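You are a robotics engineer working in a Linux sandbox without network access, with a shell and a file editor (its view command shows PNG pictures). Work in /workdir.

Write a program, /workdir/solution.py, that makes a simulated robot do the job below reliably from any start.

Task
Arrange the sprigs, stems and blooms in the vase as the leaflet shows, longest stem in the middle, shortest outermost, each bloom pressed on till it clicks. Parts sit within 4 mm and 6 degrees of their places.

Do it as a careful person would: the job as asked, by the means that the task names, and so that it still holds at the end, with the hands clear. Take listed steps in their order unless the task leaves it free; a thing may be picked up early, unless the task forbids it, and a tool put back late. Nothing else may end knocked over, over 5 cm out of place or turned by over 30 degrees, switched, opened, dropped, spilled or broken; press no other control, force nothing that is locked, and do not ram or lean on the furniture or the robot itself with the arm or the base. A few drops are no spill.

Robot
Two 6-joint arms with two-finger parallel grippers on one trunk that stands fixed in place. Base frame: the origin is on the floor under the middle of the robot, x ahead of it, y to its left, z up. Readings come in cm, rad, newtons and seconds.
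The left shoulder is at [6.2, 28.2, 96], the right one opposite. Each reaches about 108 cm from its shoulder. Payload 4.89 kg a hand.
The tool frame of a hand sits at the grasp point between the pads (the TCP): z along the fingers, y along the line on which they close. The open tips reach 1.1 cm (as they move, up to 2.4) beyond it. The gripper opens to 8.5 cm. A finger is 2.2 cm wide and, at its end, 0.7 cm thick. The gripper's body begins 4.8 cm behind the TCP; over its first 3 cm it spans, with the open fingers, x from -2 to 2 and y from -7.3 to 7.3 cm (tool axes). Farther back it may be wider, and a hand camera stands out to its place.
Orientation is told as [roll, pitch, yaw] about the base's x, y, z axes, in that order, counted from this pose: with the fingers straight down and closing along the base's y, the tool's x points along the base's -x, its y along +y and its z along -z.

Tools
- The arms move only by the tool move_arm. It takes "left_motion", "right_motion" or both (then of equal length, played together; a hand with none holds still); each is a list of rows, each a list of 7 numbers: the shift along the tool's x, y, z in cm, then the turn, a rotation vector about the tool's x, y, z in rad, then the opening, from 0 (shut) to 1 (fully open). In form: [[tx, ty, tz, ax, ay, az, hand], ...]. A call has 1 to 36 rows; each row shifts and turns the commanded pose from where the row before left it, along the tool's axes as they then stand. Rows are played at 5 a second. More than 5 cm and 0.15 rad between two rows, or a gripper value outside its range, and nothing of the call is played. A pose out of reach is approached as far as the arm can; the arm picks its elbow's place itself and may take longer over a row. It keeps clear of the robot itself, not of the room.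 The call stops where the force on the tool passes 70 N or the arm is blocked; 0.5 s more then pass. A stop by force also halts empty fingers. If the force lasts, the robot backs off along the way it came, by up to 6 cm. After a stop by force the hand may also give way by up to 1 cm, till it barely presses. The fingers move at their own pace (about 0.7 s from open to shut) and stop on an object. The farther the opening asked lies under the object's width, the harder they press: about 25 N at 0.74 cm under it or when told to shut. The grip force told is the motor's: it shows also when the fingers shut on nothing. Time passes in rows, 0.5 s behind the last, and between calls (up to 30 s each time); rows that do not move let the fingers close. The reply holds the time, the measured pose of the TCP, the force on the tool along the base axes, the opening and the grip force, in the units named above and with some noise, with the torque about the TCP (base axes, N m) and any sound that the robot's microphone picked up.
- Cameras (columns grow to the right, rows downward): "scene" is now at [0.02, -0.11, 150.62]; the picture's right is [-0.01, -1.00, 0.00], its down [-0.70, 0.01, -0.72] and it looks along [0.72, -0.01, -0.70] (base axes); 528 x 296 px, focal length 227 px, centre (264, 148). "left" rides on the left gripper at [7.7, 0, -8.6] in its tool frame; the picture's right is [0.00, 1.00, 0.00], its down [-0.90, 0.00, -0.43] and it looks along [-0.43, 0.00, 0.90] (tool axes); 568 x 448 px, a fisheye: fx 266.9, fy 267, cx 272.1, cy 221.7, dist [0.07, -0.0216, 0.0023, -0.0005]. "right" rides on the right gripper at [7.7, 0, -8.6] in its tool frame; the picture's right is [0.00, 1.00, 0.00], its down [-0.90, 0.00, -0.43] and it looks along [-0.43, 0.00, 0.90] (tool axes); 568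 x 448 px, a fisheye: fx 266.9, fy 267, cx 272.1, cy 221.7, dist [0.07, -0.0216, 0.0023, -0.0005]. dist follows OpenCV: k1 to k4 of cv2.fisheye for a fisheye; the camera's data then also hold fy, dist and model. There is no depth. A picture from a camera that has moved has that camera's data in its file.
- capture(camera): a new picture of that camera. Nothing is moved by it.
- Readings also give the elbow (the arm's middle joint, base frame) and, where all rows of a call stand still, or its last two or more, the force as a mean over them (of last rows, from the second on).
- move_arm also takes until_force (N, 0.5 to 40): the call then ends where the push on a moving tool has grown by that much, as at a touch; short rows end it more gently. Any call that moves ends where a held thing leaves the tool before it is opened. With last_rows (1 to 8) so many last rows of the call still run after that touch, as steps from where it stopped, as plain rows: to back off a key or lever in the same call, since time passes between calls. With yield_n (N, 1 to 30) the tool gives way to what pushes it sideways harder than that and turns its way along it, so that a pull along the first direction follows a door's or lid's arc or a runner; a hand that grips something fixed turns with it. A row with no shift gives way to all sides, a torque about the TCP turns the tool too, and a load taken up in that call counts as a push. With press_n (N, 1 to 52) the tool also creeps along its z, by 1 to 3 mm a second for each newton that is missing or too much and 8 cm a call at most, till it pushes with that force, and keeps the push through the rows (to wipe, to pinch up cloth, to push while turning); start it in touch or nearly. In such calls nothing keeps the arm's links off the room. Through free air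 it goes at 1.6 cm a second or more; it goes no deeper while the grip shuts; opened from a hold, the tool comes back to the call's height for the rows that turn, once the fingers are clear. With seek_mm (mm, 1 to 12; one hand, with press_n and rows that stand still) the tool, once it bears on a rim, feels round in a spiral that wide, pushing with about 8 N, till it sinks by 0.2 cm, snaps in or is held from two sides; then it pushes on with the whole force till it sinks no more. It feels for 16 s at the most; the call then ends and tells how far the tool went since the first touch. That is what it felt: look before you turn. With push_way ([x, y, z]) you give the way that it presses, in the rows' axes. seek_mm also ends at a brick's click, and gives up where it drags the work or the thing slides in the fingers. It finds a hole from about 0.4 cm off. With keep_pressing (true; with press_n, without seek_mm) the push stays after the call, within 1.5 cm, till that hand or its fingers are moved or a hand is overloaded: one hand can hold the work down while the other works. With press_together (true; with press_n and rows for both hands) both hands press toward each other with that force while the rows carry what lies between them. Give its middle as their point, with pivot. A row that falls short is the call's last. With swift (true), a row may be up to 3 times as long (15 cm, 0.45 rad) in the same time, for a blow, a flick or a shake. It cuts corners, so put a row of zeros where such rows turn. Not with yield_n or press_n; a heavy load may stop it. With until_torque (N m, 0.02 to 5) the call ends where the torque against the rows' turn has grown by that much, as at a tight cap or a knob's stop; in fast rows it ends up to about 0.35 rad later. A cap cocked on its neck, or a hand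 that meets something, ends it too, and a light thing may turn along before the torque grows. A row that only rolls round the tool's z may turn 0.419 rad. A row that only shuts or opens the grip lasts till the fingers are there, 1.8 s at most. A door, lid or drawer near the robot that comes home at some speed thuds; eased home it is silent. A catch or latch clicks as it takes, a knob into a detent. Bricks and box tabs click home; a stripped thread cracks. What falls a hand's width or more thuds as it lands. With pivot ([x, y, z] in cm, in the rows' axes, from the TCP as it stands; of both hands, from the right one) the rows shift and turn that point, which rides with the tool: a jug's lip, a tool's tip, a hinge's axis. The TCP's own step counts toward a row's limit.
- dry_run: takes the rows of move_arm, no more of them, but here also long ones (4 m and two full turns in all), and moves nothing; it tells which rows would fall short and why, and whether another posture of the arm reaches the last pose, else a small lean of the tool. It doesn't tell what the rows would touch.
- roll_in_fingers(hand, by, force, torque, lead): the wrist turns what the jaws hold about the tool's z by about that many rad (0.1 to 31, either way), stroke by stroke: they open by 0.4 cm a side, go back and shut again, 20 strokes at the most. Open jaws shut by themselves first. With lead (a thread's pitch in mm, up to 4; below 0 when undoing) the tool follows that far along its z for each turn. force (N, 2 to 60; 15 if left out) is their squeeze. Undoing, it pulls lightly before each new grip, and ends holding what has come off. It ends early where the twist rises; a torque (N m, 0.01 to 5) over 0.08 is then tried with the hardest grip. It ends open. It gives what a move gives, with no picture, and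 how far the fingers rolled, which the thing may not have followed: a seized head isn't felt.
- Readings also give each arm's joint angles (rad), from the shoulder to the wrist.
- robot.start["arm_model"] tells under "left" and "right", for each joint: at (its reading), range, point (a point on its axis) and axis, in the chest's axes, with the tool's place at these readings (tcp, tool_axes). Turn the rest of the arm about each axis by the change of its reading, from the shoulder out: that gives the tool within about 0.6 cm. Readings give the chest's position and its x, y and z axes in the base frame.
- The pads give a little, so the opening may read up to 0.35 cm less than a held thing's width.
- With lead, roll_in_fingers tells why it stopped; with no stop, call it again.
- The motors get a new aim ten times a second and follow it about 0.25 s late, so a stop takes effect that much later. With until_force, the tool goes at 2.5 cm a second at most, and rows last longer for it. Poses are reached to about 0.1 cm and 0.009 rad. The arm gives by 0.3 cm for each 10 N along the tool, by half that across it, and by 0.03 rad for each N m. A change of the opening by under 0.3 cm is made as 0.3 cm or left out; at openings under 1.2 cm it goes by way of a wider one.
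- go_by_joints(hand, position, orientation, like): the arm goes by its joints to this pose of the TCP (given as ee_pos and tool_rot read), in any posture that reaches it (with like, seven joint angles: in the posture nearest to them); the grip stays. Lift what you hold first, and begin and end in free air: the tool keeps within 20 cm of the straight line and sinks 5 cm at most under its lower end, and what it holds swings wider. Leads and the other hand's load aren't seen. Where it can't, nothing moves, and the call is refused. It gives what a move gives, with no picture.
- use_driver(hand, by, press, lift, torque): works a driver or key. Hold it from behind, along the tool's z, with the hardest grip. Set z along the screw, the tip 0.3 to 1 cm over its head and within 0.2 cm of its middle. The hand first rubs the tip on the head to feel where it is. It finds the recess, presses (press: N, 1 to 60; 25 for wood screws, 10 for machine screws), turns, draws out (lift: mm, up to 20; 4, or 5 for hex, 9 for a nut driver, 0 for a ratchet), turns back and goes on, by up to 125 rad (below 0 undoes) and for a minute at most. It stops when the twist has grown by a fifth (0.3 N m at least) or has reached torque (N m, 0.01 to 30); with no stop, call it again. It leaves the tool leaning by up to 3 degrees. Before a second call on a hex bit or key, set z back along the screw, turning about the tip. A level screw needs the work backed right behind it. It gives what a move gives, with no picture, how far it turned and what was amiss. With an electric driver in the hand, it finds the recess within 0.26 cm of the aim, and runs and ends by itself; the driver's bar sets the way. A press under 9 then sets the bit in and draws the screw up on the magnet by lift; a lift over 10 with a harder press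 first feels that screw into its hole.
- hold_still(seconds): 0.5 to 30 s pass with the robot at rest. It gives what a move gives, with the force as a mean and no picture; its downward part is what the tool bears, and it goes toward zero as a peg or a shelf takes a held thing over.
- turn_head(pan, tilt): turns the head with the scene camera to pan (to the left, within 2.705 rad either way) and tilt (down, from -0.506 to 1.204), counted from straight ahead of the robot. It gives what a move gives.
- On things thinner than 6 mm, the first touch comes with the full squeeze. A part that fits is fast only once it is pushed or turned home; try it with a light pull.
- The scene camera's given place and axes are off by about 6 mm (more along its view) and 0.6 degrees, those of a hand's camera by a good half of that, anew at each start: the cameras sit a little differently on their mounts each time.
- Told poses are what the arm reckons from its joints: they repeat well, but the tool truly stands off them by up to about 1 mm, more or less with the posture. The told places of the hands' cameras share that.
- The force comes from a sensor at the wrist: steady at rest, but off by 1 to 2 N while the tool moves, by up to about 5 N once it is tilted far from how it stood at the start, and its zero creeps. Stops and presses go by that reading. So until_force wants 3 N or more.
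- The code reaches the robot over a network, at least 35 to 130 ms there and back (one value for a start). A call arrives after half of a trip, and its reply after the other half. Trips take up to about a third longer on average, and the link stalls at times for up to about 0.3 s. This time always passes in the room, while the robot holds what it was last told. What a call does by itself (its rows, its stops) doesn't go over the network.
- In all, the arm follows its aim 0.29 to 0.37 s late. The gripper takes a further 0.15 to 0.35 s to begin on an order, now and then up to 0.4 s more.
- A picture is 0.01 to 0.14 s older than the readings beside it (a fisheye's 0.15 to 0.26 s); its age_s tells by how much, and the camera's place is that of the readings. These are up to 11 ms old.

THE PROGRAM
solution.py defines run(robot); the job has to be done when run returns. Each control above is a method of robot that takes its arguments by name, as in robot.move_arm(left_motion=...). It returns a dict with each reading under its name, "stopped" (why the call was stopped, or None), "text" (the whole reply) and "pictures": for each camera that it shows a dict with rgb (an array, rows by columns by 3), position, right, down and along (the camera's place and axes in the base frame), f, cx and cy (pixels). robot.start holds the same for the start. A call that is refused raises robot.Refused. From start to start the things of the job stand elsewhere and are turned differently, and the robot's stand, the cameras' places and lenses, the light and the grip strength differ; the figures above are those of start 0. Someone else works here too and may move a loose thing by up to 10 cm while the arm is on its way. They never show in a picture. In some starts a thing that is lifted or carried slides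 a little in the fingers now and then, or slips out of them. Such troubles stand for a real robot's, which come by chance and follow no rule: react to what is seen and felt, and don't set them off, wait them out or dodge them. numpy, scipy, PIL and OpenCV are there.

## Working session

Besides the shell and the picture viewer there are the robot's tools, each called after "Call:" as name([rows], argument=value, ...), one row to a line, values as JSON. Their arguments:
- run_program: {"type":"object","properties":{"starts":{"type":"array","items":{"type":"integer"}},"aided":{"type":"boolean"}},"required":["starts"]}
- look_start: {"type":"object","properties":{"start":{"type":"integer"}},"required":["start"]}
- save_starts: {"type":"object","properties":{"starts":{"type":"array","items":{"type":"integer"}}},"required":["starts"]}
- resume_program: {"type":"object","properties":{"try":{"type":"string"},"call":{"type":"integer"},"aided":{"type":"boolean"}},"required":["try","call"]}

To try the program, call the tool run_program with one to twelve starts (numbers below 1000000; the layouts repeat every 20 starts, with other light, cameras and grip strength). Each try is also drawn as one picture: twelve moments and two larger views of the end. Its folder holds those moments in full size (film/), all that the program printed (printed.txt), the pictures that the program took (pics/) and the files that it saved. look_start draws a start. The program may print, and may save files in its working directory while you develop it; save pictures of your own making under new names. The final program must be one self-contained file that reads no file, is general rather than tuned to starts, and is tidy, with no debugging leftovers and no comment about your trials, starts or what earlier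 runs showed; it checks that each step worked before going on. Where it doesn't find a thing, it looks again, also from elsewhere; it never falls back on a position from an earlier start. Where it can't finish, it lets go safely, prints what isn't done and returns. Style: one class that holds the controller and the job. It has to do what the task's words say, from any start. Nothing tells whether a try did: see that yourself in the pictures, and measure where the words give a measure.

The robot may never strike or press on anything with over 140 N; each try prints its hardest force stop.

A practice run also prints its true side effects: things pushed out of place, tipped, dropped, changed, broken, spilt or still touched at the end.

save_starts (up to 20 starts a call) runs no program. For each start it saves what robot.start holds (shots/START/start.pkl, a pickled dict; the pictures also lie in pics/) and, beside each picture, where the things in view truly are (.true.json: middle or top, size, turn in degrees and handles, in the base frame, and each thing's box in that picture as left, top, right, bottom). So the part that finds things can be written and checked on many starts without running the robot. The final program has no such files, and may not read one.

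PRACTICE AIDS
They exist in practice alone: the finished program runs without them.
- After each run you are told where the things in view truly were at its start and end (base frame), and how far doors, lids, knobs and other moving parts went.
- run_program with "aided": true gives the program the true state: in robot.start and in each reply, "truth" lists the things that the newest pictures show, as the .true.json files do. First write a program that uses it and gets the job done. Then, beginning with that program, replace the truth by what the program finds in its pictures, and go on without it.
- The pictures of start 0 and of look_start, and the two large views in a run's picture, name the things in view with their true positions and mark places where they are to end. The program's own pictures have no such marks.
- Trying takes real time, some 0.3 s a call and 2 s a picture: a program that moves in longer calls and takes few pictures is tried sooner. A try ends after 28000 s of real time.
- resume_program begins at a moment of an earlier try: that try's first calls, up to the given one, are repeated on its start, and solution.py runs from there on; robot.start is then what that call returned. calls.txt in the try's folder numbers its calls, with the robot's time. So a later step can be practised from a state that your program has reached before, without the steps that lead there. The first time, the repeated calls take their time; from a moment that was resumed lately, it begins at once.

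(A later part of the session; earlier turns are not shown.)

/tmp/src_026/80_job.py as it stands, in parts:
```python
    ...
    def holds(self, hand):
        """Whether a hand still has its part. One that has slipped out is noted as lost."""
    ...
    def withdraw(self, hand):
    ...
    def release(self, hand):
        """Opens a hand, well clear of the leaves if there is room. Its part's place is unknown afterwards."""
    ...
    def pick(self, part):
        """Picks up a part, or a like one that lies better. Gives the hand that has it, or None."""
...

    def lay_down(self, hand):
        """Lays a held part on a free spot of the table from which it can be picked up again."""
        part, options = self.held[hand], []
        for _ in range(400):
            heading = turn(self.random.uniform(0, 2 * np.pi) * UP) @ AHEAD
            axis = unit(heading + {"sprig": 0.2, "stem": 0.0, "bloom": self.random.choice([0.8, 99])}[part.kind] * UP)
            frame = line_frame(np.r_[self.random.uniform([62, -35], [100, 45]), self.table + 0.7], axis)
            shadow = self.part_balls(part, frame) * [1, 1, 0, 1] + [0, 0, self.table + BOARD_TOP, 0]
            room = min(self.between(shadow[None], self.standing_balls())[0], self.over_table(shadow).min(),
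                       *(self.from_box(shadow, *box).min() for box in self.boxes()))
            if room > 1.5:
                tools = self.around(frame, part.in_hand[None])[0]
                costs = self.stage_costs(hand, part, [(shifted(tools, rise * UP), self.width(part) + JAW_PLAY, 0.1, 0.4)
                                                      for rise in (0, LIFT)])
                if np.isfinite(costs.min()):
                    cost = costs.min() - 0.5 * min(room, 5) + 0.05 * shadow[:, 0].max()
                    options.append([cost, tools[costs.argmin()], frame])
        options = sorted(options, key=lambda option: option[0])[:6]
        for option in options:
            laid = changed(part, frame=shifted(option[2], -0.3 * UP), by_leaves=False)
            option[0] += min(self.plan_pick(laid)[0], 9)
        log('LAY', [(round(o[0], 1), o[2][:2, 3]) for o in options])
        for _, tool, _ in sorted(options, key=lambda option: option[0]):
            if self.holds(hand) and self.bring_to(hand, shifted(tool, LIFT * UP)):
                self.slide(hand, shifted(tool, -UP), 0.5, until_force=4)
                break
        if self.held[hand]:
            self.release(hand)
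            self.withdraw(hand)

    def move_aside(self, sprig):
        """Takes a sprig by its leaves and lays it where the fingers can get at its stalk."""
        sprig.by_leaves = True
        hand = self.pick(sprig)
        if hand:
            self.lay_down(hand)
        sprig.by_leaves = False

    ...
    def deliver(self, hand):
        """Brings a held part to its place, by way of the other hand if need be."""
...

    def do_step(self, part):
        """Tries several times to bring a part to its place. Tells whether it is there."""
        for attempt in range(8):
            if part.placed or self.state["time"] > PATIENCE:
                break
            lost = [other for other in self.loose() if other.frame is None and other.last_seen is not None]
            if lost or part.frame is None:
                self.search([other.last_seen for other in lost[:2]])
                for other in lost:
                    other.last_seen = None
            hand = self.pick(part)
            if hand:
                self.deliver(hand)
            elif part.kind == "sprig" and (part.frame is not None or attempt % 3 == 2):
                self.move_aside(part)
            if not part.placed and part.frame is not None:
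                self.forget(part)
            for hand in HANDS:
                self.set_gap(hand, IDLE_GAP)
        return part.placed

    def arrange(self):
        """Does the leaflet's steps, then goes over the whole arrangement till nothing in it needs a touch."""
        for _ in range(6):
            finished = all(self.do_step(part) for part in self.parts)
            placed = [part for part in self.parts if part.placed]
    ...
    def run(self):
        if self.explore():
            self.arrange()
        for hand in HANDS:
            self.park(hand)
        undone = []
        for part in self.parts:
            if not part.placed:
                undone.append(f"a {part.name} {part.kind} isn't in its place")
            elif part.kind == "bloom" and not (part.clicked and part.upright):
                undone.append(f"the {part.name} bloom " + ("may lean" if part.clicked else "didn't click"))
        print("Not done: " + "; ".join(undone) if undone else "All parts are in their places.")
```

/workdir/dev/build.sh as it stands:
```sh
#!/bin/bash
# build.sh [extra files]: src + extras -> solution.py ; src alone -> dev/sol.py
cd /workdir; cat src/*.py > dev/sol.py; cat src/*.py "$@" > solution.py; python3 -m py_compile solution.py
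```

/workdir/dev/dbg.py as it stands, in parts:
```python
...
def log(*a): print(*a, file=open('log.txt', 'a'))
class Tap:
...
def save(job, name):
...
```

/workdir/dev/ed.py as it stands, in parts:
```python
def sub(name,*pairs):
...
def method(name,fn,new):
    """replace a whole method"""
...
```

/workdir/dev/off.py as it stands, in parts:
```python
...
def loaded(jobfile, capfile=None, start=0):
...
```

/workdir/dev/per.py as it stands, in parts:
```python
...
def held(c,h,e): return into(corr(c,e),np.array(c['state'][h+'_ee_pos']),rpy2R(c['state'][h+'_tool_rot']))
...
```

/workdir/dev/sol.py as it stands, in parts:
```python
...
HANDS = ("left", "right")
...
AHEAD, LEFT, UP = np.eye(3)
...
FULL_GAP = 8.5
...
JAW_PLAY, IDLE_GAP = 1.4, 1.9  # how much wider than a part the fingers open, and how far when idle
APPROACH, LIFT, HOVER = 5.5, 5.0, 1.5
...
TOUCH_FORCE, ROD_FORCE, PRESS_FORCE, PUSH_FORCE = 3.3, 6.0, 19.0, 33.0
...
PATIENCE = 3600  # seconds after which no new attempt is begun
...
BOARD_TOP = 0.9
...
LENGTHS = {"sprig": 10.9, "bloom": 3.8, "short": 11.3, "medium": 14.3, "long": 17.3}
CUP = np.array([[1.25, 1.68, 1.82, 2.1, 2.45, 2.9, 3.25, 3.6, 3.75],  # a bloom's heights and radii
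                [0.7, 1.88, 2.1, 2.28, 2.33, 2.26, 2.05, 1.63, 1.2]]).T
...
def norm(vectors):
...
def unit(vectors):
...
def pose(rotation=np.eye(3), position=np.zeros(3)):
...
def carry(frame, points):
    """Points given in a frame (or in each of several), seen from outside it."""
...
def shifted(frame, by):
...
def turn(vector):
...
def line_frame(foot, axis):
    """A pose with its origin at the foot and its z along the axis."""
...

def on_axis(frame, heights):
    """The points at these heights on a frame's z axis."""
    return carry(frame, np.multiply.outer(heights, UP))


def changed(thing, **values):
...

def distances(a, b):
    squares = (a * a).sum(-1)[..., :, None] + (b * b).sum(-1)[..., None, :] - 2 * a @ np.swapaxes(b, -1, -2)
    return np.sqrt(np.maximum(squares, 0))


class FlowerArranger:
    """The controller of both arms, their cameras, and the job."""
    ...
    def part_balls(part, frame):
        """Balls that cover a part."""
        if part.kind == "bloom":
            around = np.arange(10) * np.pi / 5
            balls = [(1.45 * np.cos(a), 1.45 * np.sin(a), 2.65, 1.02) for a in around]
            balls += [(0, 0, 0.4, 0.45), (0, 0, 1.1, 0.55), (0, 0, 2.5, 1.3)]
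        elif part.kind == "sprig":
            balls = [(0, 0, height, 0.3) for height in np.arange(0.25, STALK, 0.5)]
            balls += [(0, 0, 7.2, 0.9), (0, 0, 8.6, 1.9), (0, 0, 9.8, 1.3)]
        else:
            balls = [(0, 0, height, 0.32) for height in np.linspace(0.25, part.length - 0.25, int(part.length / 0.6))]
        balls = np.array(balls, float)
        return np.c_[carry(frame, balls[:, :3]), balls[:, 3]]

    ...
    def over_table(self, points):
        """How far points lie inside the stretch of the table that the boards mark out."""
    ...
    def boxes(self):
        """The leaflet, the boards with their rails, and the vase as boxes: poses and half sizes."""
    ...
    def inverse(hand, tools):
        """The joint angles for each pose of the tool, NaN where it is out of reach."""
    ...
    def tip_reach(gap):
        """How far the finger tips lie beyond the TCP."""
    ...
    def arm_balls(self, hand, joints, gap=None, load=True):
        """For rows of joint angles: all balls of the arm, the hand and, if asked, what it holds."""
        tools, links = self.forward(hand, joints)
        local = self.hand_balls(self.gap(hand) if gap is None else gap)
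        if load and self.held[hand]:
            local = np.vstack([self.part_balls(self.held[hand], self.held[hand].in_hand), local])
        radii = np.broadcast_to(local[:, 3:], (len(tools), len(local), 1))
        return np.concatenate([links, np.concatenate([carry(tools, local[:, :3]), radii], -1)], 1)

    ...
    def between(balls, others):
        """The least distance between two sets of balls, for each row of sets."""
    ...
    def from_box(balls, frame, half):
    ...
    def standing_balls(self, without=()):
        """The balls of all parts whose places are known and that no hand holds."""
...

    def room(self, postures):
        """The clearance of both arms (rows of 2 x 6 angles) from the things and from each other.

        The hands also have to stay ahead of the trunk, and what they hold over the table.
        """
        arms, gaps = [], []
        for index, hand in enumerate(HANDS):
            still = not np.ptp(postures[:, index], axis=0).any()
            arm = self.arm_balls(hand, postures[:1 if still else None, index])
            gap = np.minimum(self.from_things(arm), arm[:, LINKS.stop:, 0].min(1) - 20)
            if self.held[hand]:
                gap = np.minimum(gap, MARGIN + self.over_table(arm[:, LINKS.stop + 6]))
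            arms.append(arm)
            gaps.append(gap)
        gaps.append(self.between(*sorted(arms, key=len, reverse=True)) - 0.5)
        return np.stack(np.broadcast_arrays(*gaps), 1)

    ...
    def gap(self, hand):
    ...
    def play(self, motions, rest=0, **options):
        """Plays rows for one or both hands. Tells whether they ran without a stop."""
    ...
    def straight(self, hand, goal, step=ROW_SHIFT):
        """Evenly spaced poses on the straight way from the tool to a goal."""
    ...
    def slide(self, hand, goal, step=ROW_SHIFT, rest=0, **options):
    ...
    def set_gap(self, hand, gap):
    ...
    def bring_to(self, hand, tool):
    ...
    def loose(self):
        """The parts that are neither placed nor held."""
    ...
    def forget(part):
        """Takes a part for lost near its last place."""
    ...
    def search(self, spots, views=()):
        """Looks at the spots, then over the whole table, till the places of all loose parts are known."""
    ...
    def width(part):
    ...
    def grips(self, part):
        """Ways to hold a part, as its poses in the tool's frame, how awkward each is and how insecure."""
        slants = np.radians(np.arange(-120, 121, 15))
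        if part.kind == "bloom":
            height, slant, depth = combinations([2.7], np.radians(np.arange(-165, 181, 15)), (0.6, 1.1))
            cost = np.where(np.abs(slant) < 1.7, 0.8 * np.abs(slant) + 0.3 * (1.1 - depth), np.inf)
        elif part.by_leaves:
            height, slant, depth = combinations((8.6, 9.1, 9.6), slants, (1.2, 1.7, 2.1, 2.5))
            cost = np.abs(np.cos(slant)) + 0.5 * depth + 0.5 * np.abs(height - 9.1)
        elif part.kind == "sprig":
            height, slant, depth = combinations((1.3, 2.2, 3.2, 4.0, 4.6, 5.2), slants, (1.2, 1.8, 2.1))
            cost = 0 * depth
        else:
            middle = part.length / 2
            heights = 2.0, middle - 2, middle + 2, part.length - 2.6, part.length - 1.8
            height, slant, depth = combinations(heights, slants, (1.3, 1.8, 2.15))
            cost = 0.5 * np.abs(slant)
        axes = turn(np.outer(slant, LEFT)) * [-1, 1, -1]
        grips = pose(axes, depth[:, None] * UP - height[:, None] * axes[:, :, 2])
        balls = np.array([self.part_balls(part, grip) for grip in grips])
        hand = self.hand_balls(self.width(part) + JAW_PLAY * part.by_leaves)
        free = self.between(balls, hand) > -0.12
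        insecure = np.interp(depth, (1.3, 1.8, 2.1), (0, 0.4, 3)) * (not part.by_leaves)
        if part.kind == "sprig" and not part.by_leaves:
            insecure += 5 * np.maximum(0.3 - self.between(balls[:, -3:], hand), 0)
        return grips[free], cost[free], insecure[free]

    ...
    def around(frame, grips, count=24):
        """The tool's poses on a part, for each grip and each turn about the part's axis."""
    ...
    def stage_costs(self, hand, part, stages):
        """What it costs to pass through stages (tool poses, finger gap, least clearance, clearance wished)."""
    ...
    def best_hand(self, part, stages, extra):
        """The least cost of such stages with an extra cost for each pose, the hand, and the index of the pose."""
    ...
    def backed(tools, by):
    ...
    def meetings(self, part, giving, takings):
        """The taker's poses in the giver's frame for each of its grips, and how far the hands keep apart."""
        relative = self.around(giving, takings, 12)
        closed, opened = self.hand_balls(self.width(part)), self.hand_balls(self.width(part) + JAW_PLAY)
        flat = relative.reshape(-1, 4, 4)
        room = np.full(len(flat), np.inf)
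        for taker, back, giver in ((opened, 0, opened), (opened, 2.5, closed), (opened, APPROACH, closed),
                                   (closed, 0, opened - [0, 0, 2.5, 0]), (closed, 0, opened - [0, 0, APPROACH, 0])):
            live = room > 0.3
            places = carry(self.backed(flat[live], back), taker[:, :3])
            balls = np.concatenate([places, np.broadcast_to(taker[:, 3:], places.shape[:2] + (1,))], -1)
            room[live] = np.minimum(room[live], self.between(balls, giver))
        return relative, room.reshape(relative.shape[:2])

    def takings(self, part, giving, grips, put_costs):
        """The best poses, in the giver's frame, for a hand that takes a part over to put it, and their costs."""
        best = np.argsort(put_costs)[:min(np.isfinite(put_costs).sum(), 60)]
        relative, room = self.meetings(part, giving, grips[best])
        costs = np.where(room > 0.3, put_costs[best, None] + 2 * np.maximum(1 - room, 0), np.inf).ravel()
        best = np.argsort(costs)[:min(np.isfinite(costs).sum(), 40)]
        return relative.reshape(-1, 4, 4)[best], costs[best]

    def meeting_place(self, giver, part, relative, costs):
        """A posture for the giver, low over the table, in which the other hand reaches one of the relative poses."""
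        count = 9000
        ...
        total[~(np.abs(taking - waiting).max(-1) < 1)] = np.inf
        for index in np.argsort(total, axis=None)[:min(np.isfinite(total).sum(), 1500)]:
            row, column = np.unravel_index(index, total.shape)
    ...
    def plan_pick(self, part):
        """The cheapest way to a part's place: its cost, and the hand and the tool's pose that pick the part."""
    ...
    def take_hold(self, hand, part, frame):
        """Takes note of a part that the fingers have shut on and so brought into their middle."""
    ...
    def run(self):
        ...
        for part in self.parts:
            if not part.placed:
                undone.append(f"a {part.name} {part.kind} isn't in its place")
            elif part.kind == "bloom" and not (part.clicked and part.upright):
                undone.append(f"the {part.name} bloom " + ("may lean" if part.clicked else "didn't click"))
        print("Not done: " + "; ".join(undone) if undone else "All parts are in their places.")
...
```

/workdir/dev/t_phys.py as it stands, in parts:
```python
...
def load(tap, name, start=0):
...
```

```bash
cd /workdir && cat > /tmp/w1.py <<'E'
import sys; sys.path.insert(0,'/workdir/dev')
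from off import *
import sol
sol.log=print
d='/workdir/runs/026_start61/'
job=loaded(d+'job087.pkl',d+'c090.pkl')
part=job.parts[2]; print(part.frame[:3,2:].T, job.table, job.vase[:3,3], [ (k,v[0][0][:3,3]) for k,v in job.boards.items()], job.leaflet[0][:3,3], job.unexplored)
part.by_leaves=True
cost,hand,tool=job.plan_pick(part); print(cost,hand,tool)
def settool(job,hand,T):
    job.state=dict(job.state); job.state[hand+'_ee_pos']=T[:3,3]; job.state[hand+'_tool_rot']=Rotation.from_matrix(T[:3,:3]*[-1,1,-1]).as_euler('xyz')
    job.state[hand+'_joint angles']=np.insert(job.inverse(hand,T)[0],2,0)
settool(job,hand,tool)
fr=part.frame; job.forget(part); job.take_hold(hand,part,fr)
print(part.in_hand)
n=0;ok=0;rooms=[]
for _ in range(2000):
    heading = turn(job.random.uniform(0, 2 * np.pi) * UP) @ AHEAD
    axis = unit(heading + 0.2 * UP)
    frame = line_frame(np.r_[job.random.uniform([62, -35], [100, 45]), job.table + 0.7], axis)
    shadow = job.part_balls(part, frame) * [1, 1, 0, 1] + [0, 0, job.table + BOARD_TOP, 0]
    room = min(job.between(shadow[None], job.standing_balls())[0], job.over_table(shadow).min(), *(job.from_box(shadow, *box).min() for box in job.boxes()))
    if room>1.5:
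        n+=1
        tools = job.around(frame, part.in_hand[None])[0]
        costs = job.stage_costs(hand, part, [(shifted(tools, rise * UP), job.width(part) + JAW_PLAY, 0.1, 0.4) for rise in (0, LIFT)])
        ok+=np.isfinite(costs.min()); print(frame[:2,3],heading[:2],round(room,1),costs.min())
print(n,ok)
E
python3 /tmp/w1.py | tail -90
```

```text
[95.86 27.63] [1.   0.06] 2.5 inf
[91.8  20.54] [ 0.89 -0.46] 8.1 inf
[97.33 14.64] [0.92 0.39] 4.8 inf
[94.75 26.1 ] [ 0.82 -0.58] 3.8 inf
[97.74 26.49] [-0.58 -0.82] 4.2 inf
[92.2  24.74] [ 0.71 -0.7 ] 4.4 inf
[81.4  32.49] [-0.15  0.99] 3.0 inf
[93.85 -1.63] [ 1.   -0.06] 3.0 0.4516181172152584
[83.33 27.37] [-0.31  0.95] 3.7 inf
[96.31 27.64] [ 0.81 -0.58] 2.7 inf
[89.18 16.17] [-0.29  0.96] 2.6 inf
[91.24 21.82] [-0.89  0.46] 3.8 inf
[82.74 27.06] [ 0.79 -0.61] 4.5 inf
[88.3  -2.86] [0.97 0.25] 2.2 inf
[78.18  0.13] [ 0.99 -0.15] 1.7 0.5513886794251943
[100.    22.28] [ 0.16 -0.99] 7.2 inf
[97.99 28.01] [-0.33 -0.94] 2.9 inf
[79.42 26.65] [0.07 1.  ] 2.7 0.7832886192310993
[94.24 23.29] [ 0.97 -0.24] 6.3 inf
[87.14 22.07] [ 1.   -0.09] 6.2 inf
[84.35 33.8 ] [ 0.12 -0.99] 2.5 inf
[87.22 16.27] [0.53 0.85] 2.1 inf
[91.92 24.18] [-1. -0.] 4.0 inf
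[97.9  -3.74] [0.45 0.89] 2.3 inf
[96.59 12.99] [0.35 0.94] 5.5 inf
[91.51 23.67] [ 0.32 -0.95] 4.2 inf
[98.36 11.63] [ 0.89 -0.45] 4.0 inf
[99.62  2.25] [0.03 1.  ] 3.4 inf
[82.22 22.41] [ 0.84 -0.54] 2.8 inf
[98.48  2.82] [0.66 0.75] 3.8 inf
[97.44 21.05] [-0.02 -1.  ] 3.4 inf
[99.85 18.09] [-0.64  0.77] 2.9 inf
[79.74 42.78] [ 0.15 -0.99] 3.1 inf
[78.4  44.04] [ 0.19 -0.98] 1.7 inf
[95.69 -1.77] [ 0.94 -0.35] 2.5 inf
[89.18 20.18] [-0.79  0.62] 4.8 inf
[85.05 34.17] [ 0.02 -1.  ] 1.7 inf
[82.1  35.63] [-0.36 -0.93] 2.0 inf
[79.61 24.09] [ 0.88 -0.47] 3.1 inf
[93.87 18.89] [0.94 0.34] 8.1 inf
[97.9  10.45] [0.52 0.85] 4.3 inf
[92.32 25.05] [-0.93  0.36] 1.6 inf
[78.94 36.18] [ 0.28 -0.96] 2.3 inf
[99.24 19.03] [0.71 0.7 ] 6.0 inf
[80.53 22.71] [ 0.85 -0.53] 2.1 inf
[88.78 23.06] [ 0.73 -0.68] 5.2 inf
[95.51 16.36] [0.98 0.21] 6.0 inf
[84.16 32.25] [ 0.49 -0.87] 1.7 inf
[91.42 19.24] [0.98 0.19] 7.0 inf
[93.46 20.14] [0.74 0.67] 3.6 inf
[89.94 16.18] [-0.33  0.94] 2.5 inf
[79.04 26.18] [ 0.92 -0.38] 2.6 inf
[85.45 25.29] [ 0.45 -0.89] 2.7 inf
[84.75 33.33] [-0.62 -0.78] 2.1 inf
[82.84 27.16] [-0.02  1.  ] 2.0 inf
[79.29 28.39] [ 0.86 -0.51] 2.8 inf
[98.57 -3.02] [0.94 0.33] 3.0 inf
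[96.59 10.44] [ 0.87 -0.49] 3.3 inf
[86.45 21.06] [-0.24  0.97] 2.0 inf
[84.39 31.89] [-0.06 -1.  ] 3.0 inf
[91.92 -2.37] [-0.91  0.41] 2.0 inf
[92.88 26.49] [ 0.05 -1.  ] 2.9 inf
[82.   44.73] [ 0.04 -1.  ] 1.7 inf
[95.89 19.38] [0.51 0.86] 2.8 inf
[89.29 25.32] [ 0.8  -0.59] 3.0 inf
[95.25 -1.69] [0.98 0.22] 4.0 0.7898167675455185
[93.01 26.06] [1.   0.08] 3.2 inf
[98.22 16.03] [0.77 0.64] 6.0 inf
[93.9  13.56] [0.56 0.83] 4.2 inf
[81.68 27.87] [0.13 0.99] 1.7 inf
[95.58 26.63] [-0.99 -0.17] 1.7 inf
[93.59 23.25] [ 0.09 -1.  ] 3.4 inf
[93.65  0.83] [ 0.93 -0.38] 1.6 inf
[89.43 20.94] [ 0.86 -0.51] 6.5 inf
[98.44 22.94] [1.   0.01] 4.6 inf
[83.85 20.42] [1.   0.02] 3.1 inf
[84.32 30.33] [ 0.58 -0.81] 2.2 inf
[92.81 15.2 ] [-0.37  0.93] 3.0 inf
[81.4  40.35] [-0.18 -0.98] 3.0 inf
[96.22 11.43] [ 1.   -0.02] 3.9 inf
[99.73  5.42] [0.33 0.94] 3.6 inf
[98.02 13.74] [0.97 0.23] 3.6 inf
[82.16 44.84] [-0.03 -1.  ] 1.6 inf
[99.35  9.08] [-0.08 -1.  ] 2.8 inf
[98.81 10.16] [-0.56  0.83] 4.5 inf
[79.19 31.22] [ 0.59 -0.81] 2.6 inf
[99.91 25.17] [-1.    0.03] 1.7 inf
[90.22 14.57] [0.88 0.47] 2.6 inf
[98.    6.92] [ 0.99 -0.16] 2.0 inf
122 9
```

View /workdir/runs/026_start61/film/11_724s.png

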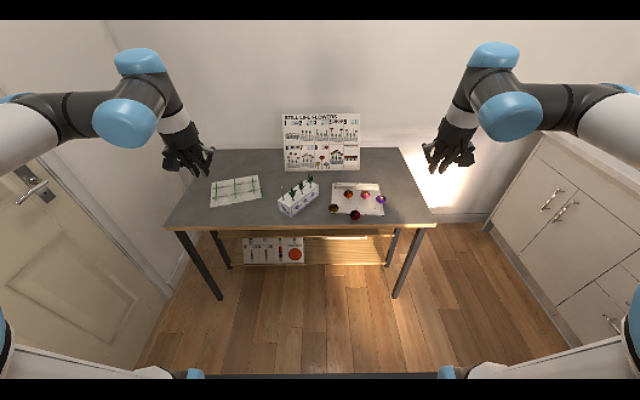

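```bash
cd /workdir && cat > /tmp/e1.py <<'E'
import sys; sys.path.insert(0,'/workdir/dev')
from ed import *
sub('00','''def on_axis(frame, heights):''','''def carry_balls(frames, balls):
    """Balls (x, y, z, radius) given in each of several frames, seen from outside them."""
    centres = carry(frames, balls[:, :3])
    return np.concatenate([centres, np.broadcast_to(balls[:, 3:], centres.shape[:-1] + (1,))], -1)


def on_axis(frame, heights):''',
'''def distances(a, b):''','''def cheapest(costs, count):
    """The indices of the few least costs that are finite."""
    return np.argsort(costs, axis=None)[:min(np.isfinite(costs).sum(), count)]


def distances(a, b):''',
'''CUP = np.array(''','''RESTS = {"sprig": [1.37], "stem": [np.pi / 2], "bloom": [0.0, 0.9]}  # the tilts at which parts rest on the table
CUP = np.array(''')
sub('10','''        balls = np.array(balls, float)
        return np.c_[carry(frame, balls[:, :3]), balls[:, 3]]''','''        return carry_balls(frame, np.array(balls, float))''')
sub('20','''        radii = np.broadcast_to(local[:, 3:], (len(tools), len(local), 1))
        return np.concatenate([links, np.concatenate([carry(tools, local[:, :3]), radii], -1)], 1)''',
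'''        return np.concatenate([links, carry_balls(tools, local)], 1)''',
'''    def room(self, postures):''','''    def leeway(self, balls):
        """How far sets of balls lie from the parts, and from those boxes that rise over the balls' middles."""
        gaps = [self.between(balls, self.standing_balls())]
        for frame, half in self.boxes():
            beside = carry(np.linalg.inv(frame), balls[..., :3])[..., 2] < half[2]
            gaps.append(np.where(beside, self.from_box(balls, frame, half), np.inf).min(-1))
        return np.min(gaps, axis=0)

    def room(self, postures):''')
sub('70','''        balls = np.array([self.part_balls(part, grip) for grip in grips])
''','''        balls = self.part_balls(part, grips)
''','''            places = carry(self.backed(flat[live], back), taker[:, :3])
            balls = np.concatenate([places, np.broadcast_to(taker[:, 3:], places.shape[:2] + (1,))], -1)
            room[live] = np.minimum(room[live], self.between(balls, giver))''',
'''            room[live] = np.minimum(room[live], self.between(carry_balls(self.backed(flat[live], back), taker), giver))''',
'''np.argsort(put_costs)[:min(np.isfinite(put_costs).sum(), 60)]''','cheapest(put_costs, 60)',
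'''np.argsort(costs)[:min(np.isfinite(costs).sum(), 40)]''','cheapest(costs, 40)',
'''np.argsort(total, axis=None)[:min(np.isfinite(total).sum(), 1500)]''','cheapest(total, 1500)')
method('80','lay_down','''
    # ---------------------------------------------------------------- getting parts out of tight spots

    def lay_down(self, hand):
        """Lays a held part on a free spot of the table from which it can be picked up again."""
        part, count, uniform = self.held[hand], 6000, self.random.uniform
        awry = 1.5 * uniform(-1, 1, count) ** 7
        tilts = self.random.choice(RESTS[part.kind], count) + awry
        frames = pose(turn(np.outer(uniform(0, 2 * np.pi, count), UP)) @ turn(np.outer(tilts, LEFT)),
                      uniform([62, -35, 0], [100, 45, 0], (count, 3)))
        balls = self.part_balls(part, frames)
        frames[:, 2, 3] = self.table + 0.45 - (balls[..., 2] - balls[..., 3]).min(1)
        balls[..., 2] = self.table + BOARD_TOP / 2
        room = np.minimum(self.leeway(balls), self.over_table(balls).min(1))
        costs = 6 * np.abs(awry) - 0.5 * np.minimum(room, 5) + 0.05 * balls[..., 0].max(1)
        frames, costs = frames[room > 1.5], costs[room > 1.5]
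        tools = self.around(frames[:, None], part.in_hand[None])
        stages = [(shifted(tools, rise * UP), self.width(part) + JAW_PLAY, 0.1, 0.4) for rise in (0, LIFT)]
        costs = costs[:, None] + self.stage_costs(hand, part, stages)
        options = []
        for index in cheapest(costs.min(1), 8):
            laid = changed(part, frame=shifted(frames[index], -0.3 * UP), by_leaves=False)
            options.append((costs[index].min() + min(self.plan_pick(laid)[0], 12), tools[index, costs[index].argmin()]))
        log('LAY', np.isfinite(costs.min(1)).sum(), [(round(o[0], 1), o[1][:2, 3]) for o in options])
        for _, tool in sorted(options, key=lambda option: option[0]):
            if self.holds(hand) and self.bring_to(hand, shifted(tool, LIFT * UP)):
                self.slide(hand, shifted(tool, -UP), 0.5, until_force=4)
                break
        if self.held[hand]:
            self.release(hand)
            self.withdraw(hand)
''')
method('80','move_aside','''
    def plan_shove(self, rod, frame):
        """The cost, the hand, and the tool's first pose and way that best push a lying rod lengthwise into the open."""
        count, uniform = 5000, self.random.uniform
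        from_top, facing = self.random.integers(2, size=count), self.random.choice([-1, 1], (count, 1))
        rears, fronts = on_axis(frame, rod.length * from_top), on_axis(frame, rod.length * (1 - from_top))
        along = unit((fronts - rears) * [1, 1, 0])
        across = np.cross(UP, along)
        veer, aside = uniform(-0.3, 0.3, (count, 1)), uniform(-1.2, 1.2, (count, 1))
        ways = (along + veer * across) * uniform(4, 15, (count, 1))
        leans = 0.8 * uniform(-1, 1, (count, 3)) ** 5 * [1, 1, 0]
        axes = turn(leans) @ np.stack([facing * across, facing * along, 0 * along - UP], -1)
        contacts = np.c_[aside, 0.7 * facing, np.full(count, self.tip_reach(0))]
        tools = pose(axes, rears - 0.6 * along - 0.1 * UP) @ pose(position=-contacts)

        def room_at(points):
            return self.leeway(np.insert(points, 3, 0.0, -1))

        path = fronts[:, None] + np.linspace(0, 1, 12)[:, None] * ways[:, None]
        room = np.maximum(room_at((rears + ways + 2 * along)[:, None]), room_at((fronts + ways - 2 * along)[:, None]))
        costs = 2 * np.maximum(3 - room, 0) + 2 * np.maximum(3 - self.over_table(path[:, -1]), 0) + 0.1 * norm(ways)
        costs += np.abs(aside[:, 0]) ** 4 + 4 * np.abs(veer[:, 0]) + 3 * norm(leans) + uniform(0, 1, count)
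        stages = [(shifted(tools, share * ways + rise * UP), 0.0, -0.1, 0.0)
                  for share, rise in ((0, 0), (0, APPROACH), (0.15, 0), (0.4, 0), (0.7, 0), (1, 0), (1, APPROACH))]
        cost, hand, best = self.best_hand(rod, stages, np.where(room_at(path) > -0.1, costs, np.inf))
        log('SHOVE', hand, cost, 'top', from_top[best], 'veer', veer[best], 'aside', aside[best], leans[best], ways[best], room[best])
        return cost, hand, tools[best], ways[best]

    def shove(self, rod):
        """Pushes a lying rod lengthwise with the tips of the shut fingers, just over what it lies on."""
        frame = rod.frame
        cost, hand, tool, way = self.plan_shove(rod, frame)
        self.set_gap(hand, 0)
        if np.isfinite(cost) and self.bring_to(hand, shifted(tool, APPROACH * UP)):
            self.slide(hand, shifted(tool, 1.3 * UP), 1.0, until_force=5)
            self.slide(hand, shifted(tool, -0.5 * UP), 0.06, until_force=TOUCH_FORCE)
            if self.tool(hand)[2, 3] < tool[2, 3] + 0.25:
                rows = self.straight(hand, shifted(self.tool(hand), way), 0.5)
                self.play({hand: self.rows(hand, shifted(rows, 0.12 * UP))}, until_force=6)
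                rod.frame = shifted(frame, way)
            self.slide(hand, shifted(self.tool(hand), APPROACH * UP), 1.2)

    def make_room(self, rod):
        """Moves a rod to where the fingers can get at it: a sprig by its leaves if they can, else by a push."""
        rod.by_leaves = rod.kind == "sprig"
        if rod.by_leaves and (hand := self.pick(rod)):
            self.lay_down(hand)
        rod.by_leaves = False
        if rod.frame is not None and abs(rod.frame[2, 2]) < 0.35:
            self.shove(rod)
''')
method('80','do_step','''
    def do_step(self, part):
        """Tries several times to bring a part to its place. Tells whether it is there."""
        failed_picks = 0
        for _ in range(12):
            if part.placed or self.state["time"] > PATIENCE:
                break
            lost = [other for other in self.loose() if other.frame is None and other.last_seen is not None]
            if lost or part.frame is None:
                self.search([other.last_seen for other in lost[:2]])
                for other in lost:
                    other.last_seen = None
            known = part.frame is not None
            hand = self.pick(part) if failed_picks < 2 or part.kind == "bloom" else None
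            failed_picks = failed_picks + known if part.frame is None and not hand else 0
            if hand:
                self.deliver(hand)
            elif part.frame is not None and part.kind != "bloom":
                self.make_room(part)
            if not part.placed and part.frame is not None:
                self.forget(part)
            for hand in HANDS:
                self.set_gap(hand, IDLE_GAP)
        return part.placed
''')
sub('80','''f"a {part.name} {part.kind} isn't in its place"''','''f"hole {part.hole + 1} lacks its {part.kind}"''')
E
python3 /tmp/e1.py && sed -n '/def hand_over/,/def lay_down/p' src/80_job.py | tail -12; cat src/50_rod.py | head -130
```

```text
            part.put_costs[taker] += 3 * (norm((part.grips - tried)[:, :3, 3]) < 1)
            return False
        self.take_hold(taker, part, self.frame_held(giver))
        self.held[giver] = None
        self.set_gap(giver, opened)
        self.withdraw(giver)
        self.set_gap(giver, IDLE_GAP)
        return True

    # ---------------------------------------------------------------- getting parts out of tight spots

    def lay_down(self, hand):
    # ---------------------------------------------------------------- measuring stems and stalks

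    def trace_rod(self, view, frame, span, reach, ends, radius=ROD_RADIUS):
        """Follows a green rod between two heights of its frame, up to `reach` from where it is expected.

        Gives rays (eye, direction, height on the rod or None) that meet the rod's axis; `ends` lists the heights
        at which the green stops, each with the way it goes on from there.
        """
        cell = 0.04
        reaches, reach = np.broadcast_to(reach, 2), np.max(reach)
        foot, axis, eye = frame[:3, 3], frame[:3, 2], view.frame[:3, 3]
        if norm(np.cross(axis, unit(foot - eye))) < 0.35:
            return []
        side = unit(np.cross(axis, foot - eye))
        step = min(0.25, np.ptp(span) / 8)
        heights = np.arange(*span, step)
        heights = heights[self.open_to(view, foot + heights[:, None] * axis)]
        if len(heights) < 4:
            return []

        def strip(at, line, across):
            middles = foot + at[:, None] * axis + np.polyval(line, at)[:, None] * side
            return self.sample(view, view.green, middles[:, None] + across[:, None] * side)

        def profiles(line, across):
            return np.mean([strip(heights + nudge, line, across) for nudge in (-step / 3, 0, step / 3)], axis=0)

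        width = int(2 * radius / cell) | 1
        across = np.arange(-int(reach / cell) - width, int(reach / cell) + width + 1) * cell
        band = ndimage.uniform_filter1d(profiles([0, 0], across), width, axis=1)
        ridge = band - 0.5 * (np.roll(band, width, 1) + np.roll(band, -width, 1))
        ridge = np.clip(np.minimum(ridge, band), -10, 25)
        share = (heights - heights[0]) / np.ptp(heights)
        columns = np.arange(width, len(across) - width)
        cells = np.rint(columns[:, None, None] * (1 - share) + columns[:, None] * share).astype(int)
        scores = ridge[np.arange(len(heights)), cells].mean(-1)
        scores -= 0.8 * np.abs(across[columns, None] - across[columns]) / max(np.ptp(heights) / 4, 1)
        scores[np.abs(across[columns]) > np.interp(heights[0], span, reaches) + cell] = -np.inf
        best = np.unravel_index(scores.argmax(), scores.shape)
        line = np.polyfit(heights[[0, -1]], across[columns[list(best)]], 1)

        half = int((radius + 0.3) / cell)
        rows = profiles(line, np.arange(-half, half + 1) * cell)
        core = rows[:, half - 3:half + 4].mean(1)
        rises = [core - flank[:, :3].mean(1) for flank in (rows, rows[:, ::-1])]
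        edges = [np.clip(1 - (core[:, None] - flank[:, :half]) / np.maximum(rise, 1e-3)[:, None], 0, 1).sum(1) * cell
                 for flank, rise in zip((rows, rows[:, ::-1]), rises)]
        clean = (np.minimum(*rises) > np.maximum(5, 0.45 * core)) & (np.abs(sum(edges) - 2 * radius) < 0.16)
        if clean.sum() < max(4, 0.3 * len(heights)):
            return []
        used, off = heights[clean], (edges[1] - edges[0])[clean] / 2
        line = line + least_squares(lambda x: np.polyval(x, used) - off, [0, 0], loss="cauchy", f_scale=0.02).x

        def ray(height):
            return unit(foot + height * axis + np.polyval(line, height) * side - eye)

        found = [(eye, ray(used[0]), None), (eye, ray(used[-1]), None)]
        level = np.median(core[clean])
        for height, onward in ends:
            at = height + onward * np.arange(-2 * reach, 2 * reach, cell)
            rows = strip(at, line, np.arange(-half, half + 1) * cell)
            green = rows[:, half - 3:half + 4].mean(1) - np.minimum(rows[:, :3].mean(1), rows[:, -3:].mean(1)).clip(0)
            cut = np.cumsum((np.minimum(green, level) - 0.45 * level)[::-1])[::-1].argmax()
            if not 6 <= cut < len(at) - 6:
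                continue
            sharp = green[cut - 6:cut - 3].mean() < 0.3 * level < green[cut + 3:cut + 6].mean()
            if sharp and self.open_to(view, on_axis(frame, at[cut] + onward * np.array([-0.55, -0.2, 0.15]))).all():
                slant = abs(unit(foot + height * axis - eye) @ axis)
                found.append((eye, ray(at[cut] + onward * 0.7 * radius * slant / np.sqrt(1 - slant ** 2)), height))
        return found

    @staticmethod
    def nudged(frame, x, pivot=0.0):
        """A part's frame, shifted by x[:3] and tipped by x[3:5] about a height on its axis."""
        tip = turn([x[3], x[4], 0])
        return frame @ pose(tip, np.asarray(x[:3]) + pivot * (UP - tip[:, 2]))

    @staticmethod
    def ray_misses(frame, traces):
        """By how much rays miss a part's axis, or their heights on it."""
        foot, axis = frame[:3, 3], frame[:3, 2]
        misses = []
        for eye, ray, height in traces:
            if height is None:
                misses.append((foot - eye) @ unit(np.cross(axis, ray)))
            else:
                misses.append(0.4 * (foot + height * axis - eye) @ unit(axis - (axis @ ray) * ray))
        return np.array(misses)

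    @staticmethod
    def crosswise(traces):
        """Whether the traces of several views show a rod from different sides."""
        normals = [unit(np.cross(trace[0][1], trace[1][1])) for trace in traces if trace]
        return any(norm(np.cross(a, b)) > 0.3 for a in normals for b in normals)

    def pad_trace(self, hand):
        """A trace like a camera's, which tells that a held rod lies midway between the pads."""
        frame = self.frame_held(hand)
        eye = frame[:3, 3] + 20 * np.cross(self.tool(hand)[:3, 1], frame[:3, 2])
        return [(eye, unit(on_axis(frame, height) - eye), None) for height in (0, STALK)]

    def align_rod(self, views, frame, span, ends, needed=None, holder=None, reaches=(1.2, 0.5)):
        """A rod's frame as the views show it, or None if they don't agree on one or miss the end that is needed."""
        for reach in reaches:
            traces = [self.trace_rod(view, frame, span, reach, ends)
                      for view in views if norm(view.frame[:3, 3] - frame[:3, 3]) < 50]
            if holder and not self.crosswise(traces):
                traces.append(self.pad_trace(holder))
            if not self.crosswise(traces):
                return None
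            traces = sum(traces, [])
            fit = least_squares(lambda x: np.r_[self.ray_misses(self.nudged(frame, x), traces), 0.01 * x],
                                np.zeros(5), loss="soft_l1", f_scale=0.05)
            frame = self.nudged(frame, fit.x)
        agreed = np.abs(fit.fun[:-5]) < 0.2
        seen = needed is None or any(height == needed for (_, _, height), good in zip(traces, agreed) if good)
        return frame if seen and agreed.mean() > 0.85 else None

    def measure_rod(self, views, frame, name, holder=None):
        """The frame of a sprig or stem that is near a given one, or None."""
        top = STALK if name == "sprig" else LENGTHS[name] - PIN
        ends = [(0.0, 1)] if name == "sprig" else [(0.0, 1), (top, -1)]
        return self.align_rod(views, frame, (0.3, top - 0.2), ends, holder=holder)
```

```bash
cd /workdir && cat > /tmp/e2.py <<'E'
import sys; sys.path.insert(0,'/workdir/dev')
from ed import *
sub('20','def leeway(self, balls):','def leeway(self, balls, without=()):','gaps = [self.between(balls, self.standing_balls())]','gaps = [self.between(balls, self.standing_balls(without))]')
sub('80','def plan_shove(self, rod, frame):','def plan_shove(self, rod):',
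'''        rears, fronts = on_axis(frame, rod.length * from_top), on_axis(frame, rod.length * (1 - from_top))''',
'''        rears, fronts = (on_axis(rod.frame, rod.length * ends) for ends in (from_top, 1 - from_top))''',
'self.leeway(np.insert(points, 3, 0.0, -1))','self.leeway(np.insert(points, 3, 0.0, -1), [rod])',
'''        frame = rod.frame
        cost, hand, tool, way = self.plan_shove(rod, frame)''','''        cost, hand, tool, way = self.plan_shove(rod)''',
'rod.frame = shifted(frame, way)','rod.frame = shifted(rod.frame, way)',
'''    def make_room(self, rod):
        """Moves a rod to where the fingers can get at it: a sprig by its leaves if they can, else by a push."""
        rod.by_leaves = rod.kind == "sprig"
        if rod.by_leaves and''','''    def make_room(self, rod, by_leaves):
        """Moves a rod to where the fingers can get at it: by its leaves if they can take these, else by a push."""
        rod.by_leaves = by_leaves
        if by_leaves and''',
'self.make_room(part)','self.make_room(part, part.kind == "sprig" and attempt % 3 < 2)',
'''        for _ in range(12):
            if part.placed or''','''        for attempt in range(12):
            if part.placed or''',
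'''            if not part.placed:
                undone.append(f"hole {part.hole + 1} lacks its {part.kind}")
            elif part.kind == "bloom" and not (part.clicked and part.upright):
                undone.append(f"the {part.name} bloom " + ("may lean" if part.clicked else "didn't click"))''',
'''            title = "sprig" if part.kind == "sprig" else f"{part.name} {part.kind}"
            if not part.placed:
                undone.append(title + " not in its place")
            elif part.kind == "bloom" and not (part.clicked and part.upright):
                undone.append(title + (" may lean" if part.clicked else " didn't click"))''')
E
python3 /tmp/e2.py; cat > /tmp/w2.py <<'E'
import sys; sys.path.insert(0,'/workdir/dev')
from off import *
import sol
sol.log=print
d='/workdir/runs/026_start61/'
def settool(job,hand,T):
    job.state=dict(job.state); job.state[hand+'_ee_pos']=T[:3,3]; job.state[hand+'_tool_rot']=Rotation.from_matrix(T[:3,:3]*[-1,1,-1]).as_euler('xyz')
    job.state[hand+'_joint angles']=np.insert(job.inverse(hand,T)[0],2,0)
job=loaded(d+'job087.pkl',d+'c090.pkl')
part=job.parts[2]
for k in range(3): t=time.time(); job.plan_shove(part); print(time.time()-t)
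part.by_leaves=True
cost,hand,tool=job.plan_pick(part); print(cost,hand,tool[:3,3])
settool(job,hand,tool)
fr=part.frame; job.forget(part); job.take_hold(hand,part,fr)
job.holds=lambda h:False; job.release=lambda h:None; job.withdraw=lambda h:None
t=time.time(); job.lay_down(hand); print(time.time()-t)
job=loaded(d+'job207.pkl',d+'c241.pkl')
part=job.parts[4]; part.frame=line_frame(np.array([87.82,26.25,74.34]),unit(np.array([.91,.41,0])))
print(job.table,job.boards['stems'][0][0], carry(np.linalg.inv(job.boards['stems'][0][0]),on_axis(part.frame,np.array([0,part.length]))))
for k in range(6): t=time.time(); job.plan_shove(part); print(time.time()-t)
E
python3 /tmp/w2.py
```

```text
SHOVE left inf top 0 veer [-0.03] aside [0.81] [-0.02  0.1   0.  ] [8.03 0.62 0.  ] 4.801551775027699
0.5029098987579346
SHOVE right 13.492533987027219 top 0 veer [0.14] aside [1.19] [ 0.44 -0.39 -0.  ] [7.14 1.79 0.  ] 4.700024431769412
0.8499960899353027
SHOVE right 6.065903378330092 top 1 veer [-0.23] aside [-0.68] [ 0.23 -0.7   0.  ] [-8.41  0.99 -0.  ] 3.606263398830918
0.5749902725219727
2.4223390527966164 right [101.5   -4.59  77.33]
LAY 10 [(np.float64(8.6), array([81.48,  2.06])), (np.float64(16.7), array([101.53,  -0.44])), (np.float64(12.9), array([100.78,   1.98])), (np.float64(10.8), array([100.12,  -3.69])), (np.float64(12.6), array([99.11, -2.88])), (np.float64(11.0), array([82.89, 23.89])), (np.float64(11.4), array([87. , -1.7])), (np.float64(12.3), array([80.41, 30.  ]))]
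24.13715958595276
74.03576203085065 [[ 0.96 -0.28  0.   95.05]
 [ 0.28  0.96  0.   42.72]
 [ 0.    0.    1.   74.49]
 [ 0.    0.    0.    1.  ]] [[-11.49 -13.84  -0.15]
 [ -0.31 -12.22  -0.15]]
SHOVE left 3.5656477754240847 top 0 veer [-0.27] aside [0.1] [ 0.01 -0.    0.  ] [7.53 1.2  0.  ] 2.472112449183655
3.3470458984375
SHOVE left 3.7178634188472883 top 0 veer [-0.26] aside [0.31] [-0.  0. -0.] [6.65 1.15 0.  ] 2.2834923223062322
2.7139673233032227
SHOVE left 3.4068103971673978 top 0 veer [-0.29] aside [-0.1] [-0. -0.  0.] [8.59 1.25 0.  ] 2.725078006417915
2.0629076957702637
SHOVE left 3.5339779718655526 top 0 veer [-0.28] aside [0.66] [-0.01 -0.    0.  ] [7.67 1.13 0.  ] 2.5841210683154188
2.082296133041382
SHOVE left 3.5227030817597544 top 0 veer [-0.29] aside [0.28] [-0.  0. -0.] [6.42 0.91 0.  ] 2.4472486405483913
2.031599283218384
SHOVE left 3.5493125327436883 top 0 veer [-0.3] aside [-0.27] [-0.01  0.    0.  ] [6.43 0.88 0.  ] 2.4815868874373024
2.1423416137695312
```

```bash
cd /workdir && python3 - <<'E'
import sys; sys.path.insert(0,'/workdir/dev')
from ed import *
sub('80','0.8 * uniform(-1, 1, (count, 3)) ** 5','0.8 * uniform(-1, 1, (count, 3)) ** 3','count, uniform = 5000, self.random.uniform','count, uniform = 8000, self.random.uniform')
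E
cat > dev/t4.py <<'E'

def restore(tap, name):
    job = tap.job = FlowerArranger.__new__(FlowerArranger)
    job.__dict__.update(_pk.load(open(name, 'rb'))); job.robot, job.state = tap, tap.start
    for h in HANDS: job.opening[h] = 0.0 if job.state[h + '_grip_force'] > 10 else job.gap(h) / FULL_GAP
    return job
def run(robot):
    t0 = _tm.time(); tap = Tap(robot); job = restore(tap, '/workdir/runs/026_start61/job207.pkl')
    part = job.parts[4]; part.frame = None; part.last_seen = np.array([92., 28, 74.3])
    board = job.boards['stems'][0][0]
    def note(*a):
        job.state = tap.hold_still(seconds=.5)
        for t in job.state.get('truth') or []:
            if 'stem' in t['name'] and t['centre'][2] < 76.2 or 'cradle' in t['name'] or 'board' in t['name']:
                log('X', *a, t['name'], t['centre'], t['yaw'], t['tilt'], carry(np.linalg.inv(board), np.array(t['centre'], float)))
    shove = job.shove
    def shove2(rod): note('before'); shove(rod); note('after')
    job.shove = shove2
    rounds = []
    def deliver(hand):
        """lays the stem against the board's edge again"""
        log('PICKED', job.gap(hand)); save(job, f'job{tap.n:03d}.pkl')
        rounds.append(1)
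        if len(rounds) > 2: part.placed = True; return
        sign = (1, -1)[len(rounds) - 1]
        frame = line_frame(carry(board, np.array([-sign * part.length / 2, -14.2, -0.3])), sign * board[:3, 0])
        tools = job.around(frame, part.in_hand[None], 48)[0]
        costs = job.stage_costs(hand, part, [(shifted(tools, rise * UP), 1.9, 0.0, 0.4) for rise in (0, LIFT)])
        tool = tools[costs.argmin()]; log('X lay', costs.min())
        job.bring_to(hand, shifted(tool, LIFT * UP)); job.slide(hand, shifted(tool, -UP), 0.5, until_force=4)
        job.release(hand); job.withdraw(hand); note('laid')
        job.set_gap(hand, 8.5)
        axes = np.c_[board[:3, 1], board[:3, 0], -UP]
        tool = pose(axes, carry(board, np.array([0, -17.5, 0]))); tool[2, 3] = job.table + job.tip_reach(8.5) + 0.15
        job.bring_to(hand, shifted(tool, 6 * UP)); job.slide(hand, shifted(tool, -.5 * UP), .3, until_force=3.3)
        job.slide(hand, shifted(job.tool(hand), .1 * UP + 4.0 * board[:3, 1]), .15, until_force=3.3)
        job.slide(hand, shifted(job.tool(hand), -1 * board[:3, 1]), .3); job.withdraw(hand); note('pushed')
    job.deliver = deliver
    job.do_step(part)
    print('real', round(_tm.time() - t0), 'sim', job.state['time'], len(rounds))
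E
dev/build.sh dev/dbg.py dev/t4.py; grep -n "" runs/026_start61/calls.txt | sed -n '232,240p' | cut -c1-150
```

```text
232:232 551.0 s move_arm
233:233 552.5 s move_arm
234:234 554.3 s move_arm
235:235 556.0 s move_arm
236:236 558.2 s move_arm
237:237 558.3 s capture
238:238 561.5 s move_arm
239:239 561.6 s capture
240:240 564.7 s move_arm
```

Call:
resume_program(try="026_start61", call=236, aided=true)

```text
start 61: the program crashed; ended at 694 s after 55 calls; force stops 0; side effects: sl stem0 is still touched; picture: runs/027_start61/film.png
truly, at the start (base frame, cm): blue and white vase middle [85.8, 9.7, 77.2], turned -39.0 degrees; short flower stem middle [96.2, 38.3, 76.4], turned -74.0 degrees; medium flower stem middle [92.5, 51.3, 76.4], turned -74.0 degrees; long flower stem middle [94.9, 42.7, 76.4], turned -74.0 degrees; medium flower stem middle [97.4, 34.0, 76.4], turned -74.0 degrees; short flower stem middle [93.7, 47.0, 76.4], turned -74.0 degrees; leaf sprig middle [99.1, -4.6, 75.2], turned 7.0 degrees; leaf sprig middle [95.2, -18.1, 80.4], turned -159.0 degrees; leaf sprig middle [95.1, -25.9, 80.3], turned -134.0 degrees; pink bloom middle [86.9, -21.5, 76.8], turned 176.0 degrees; yellow bloom middle [78.0, -6.0, 76.8], turned -148.0 degrees; orange bloom middle [87.4, -13.5, 76.8], turned 176.0 degrees; purple bloom middle [83.5, -28.3, 76.8], turned -172.0 degrees; red bloom middle [75.3, -15.5, 75.5], turned 73.0 degrees; bloom board middle [87.6, -17.5, 75.5], turned -94.0 degrees
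truly, at the end (base frame, cm): blue and white vase middle [85.8, 9.7, 77.2], turned -39.0 degrees; short flower stem middle [90.7, 26.8, 79.3], turned -66.0 degrees; medium flower stem middle [92.4, 51.3, 76.4], turned -74.0 degrees; long flower stem middle [94.9, 42.7, 76.4], turned -74.0 degrees; medium flower stem middle [97.4, 34.1, 76.4], turned -74.0 degrees; short flower stem middle [80.7, 16.1, 82.1], turned -159.0 degrees; leaf sprig middle [89.5, 4.0, 81.9], turned 148.0 degrees; leaf sprig middle [79.9, 11.5, 81.9], turned 133.0 degrees; leaf sprig middle [84.7, 8.3, 81.9], turned -146.0 degrees; pink bloom middle [86.8, -21.8, 76.8], turned 176.0 degrees; yellow bloom middle [78.0, -6.3, 76.8], turned -148.0 degrees; orange bloom middle [87.4, -13.8, 76.8], turned 176.0 degrees; purple bloom middle [83.4, -28.5, 76.8], turned -172.0 degrees; red bloom middle [75.0, -15.9, 75.6], turned 69.0 degrees; stem board middle [94.9, 42.7, 75.2], turned -74.0 degrees; flower leaflet middle [121.6, -1.5, 87.3], turned -89.0 degrees
Traceback (most recent call last):
  File "solution.py", line 2128, in run
    job.do_step(part)
    ~~~~~~~~~~~^^^^^^
  File "solution.py", line 2023, in do_step
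    self.deliver(hand)
    ~~~~~~~~~~~~^^^^^^
  File "solution.py", line 2111, in deliver
    log('PICKED', job.gap(hand)); save(job, f'job{tap.n:03d}.pkl')
                                  ~~~~^^^^^^^^^^^^^^^^^^^^^^^^^^^^
  File "solution.py", line 2089, in save
    _pk.dump({k: v for k, v in job.__dict__.items() if k not in ('robot', 'state', 'do_step')}, open(name, 'wb'))
    ~~~~~~~~^^^^^^^^^^^^^^^^^^^^^^^^^^^^^^^^^^^^^^^^^^^^^^^^^^^^^^^^^^^^^^^^^^^^^^^^^^^^^^^^^^^^^^^^^^^^^^^^^^^^^
AttributeError: Can't get local object 'run.<locals>.shove2'
```

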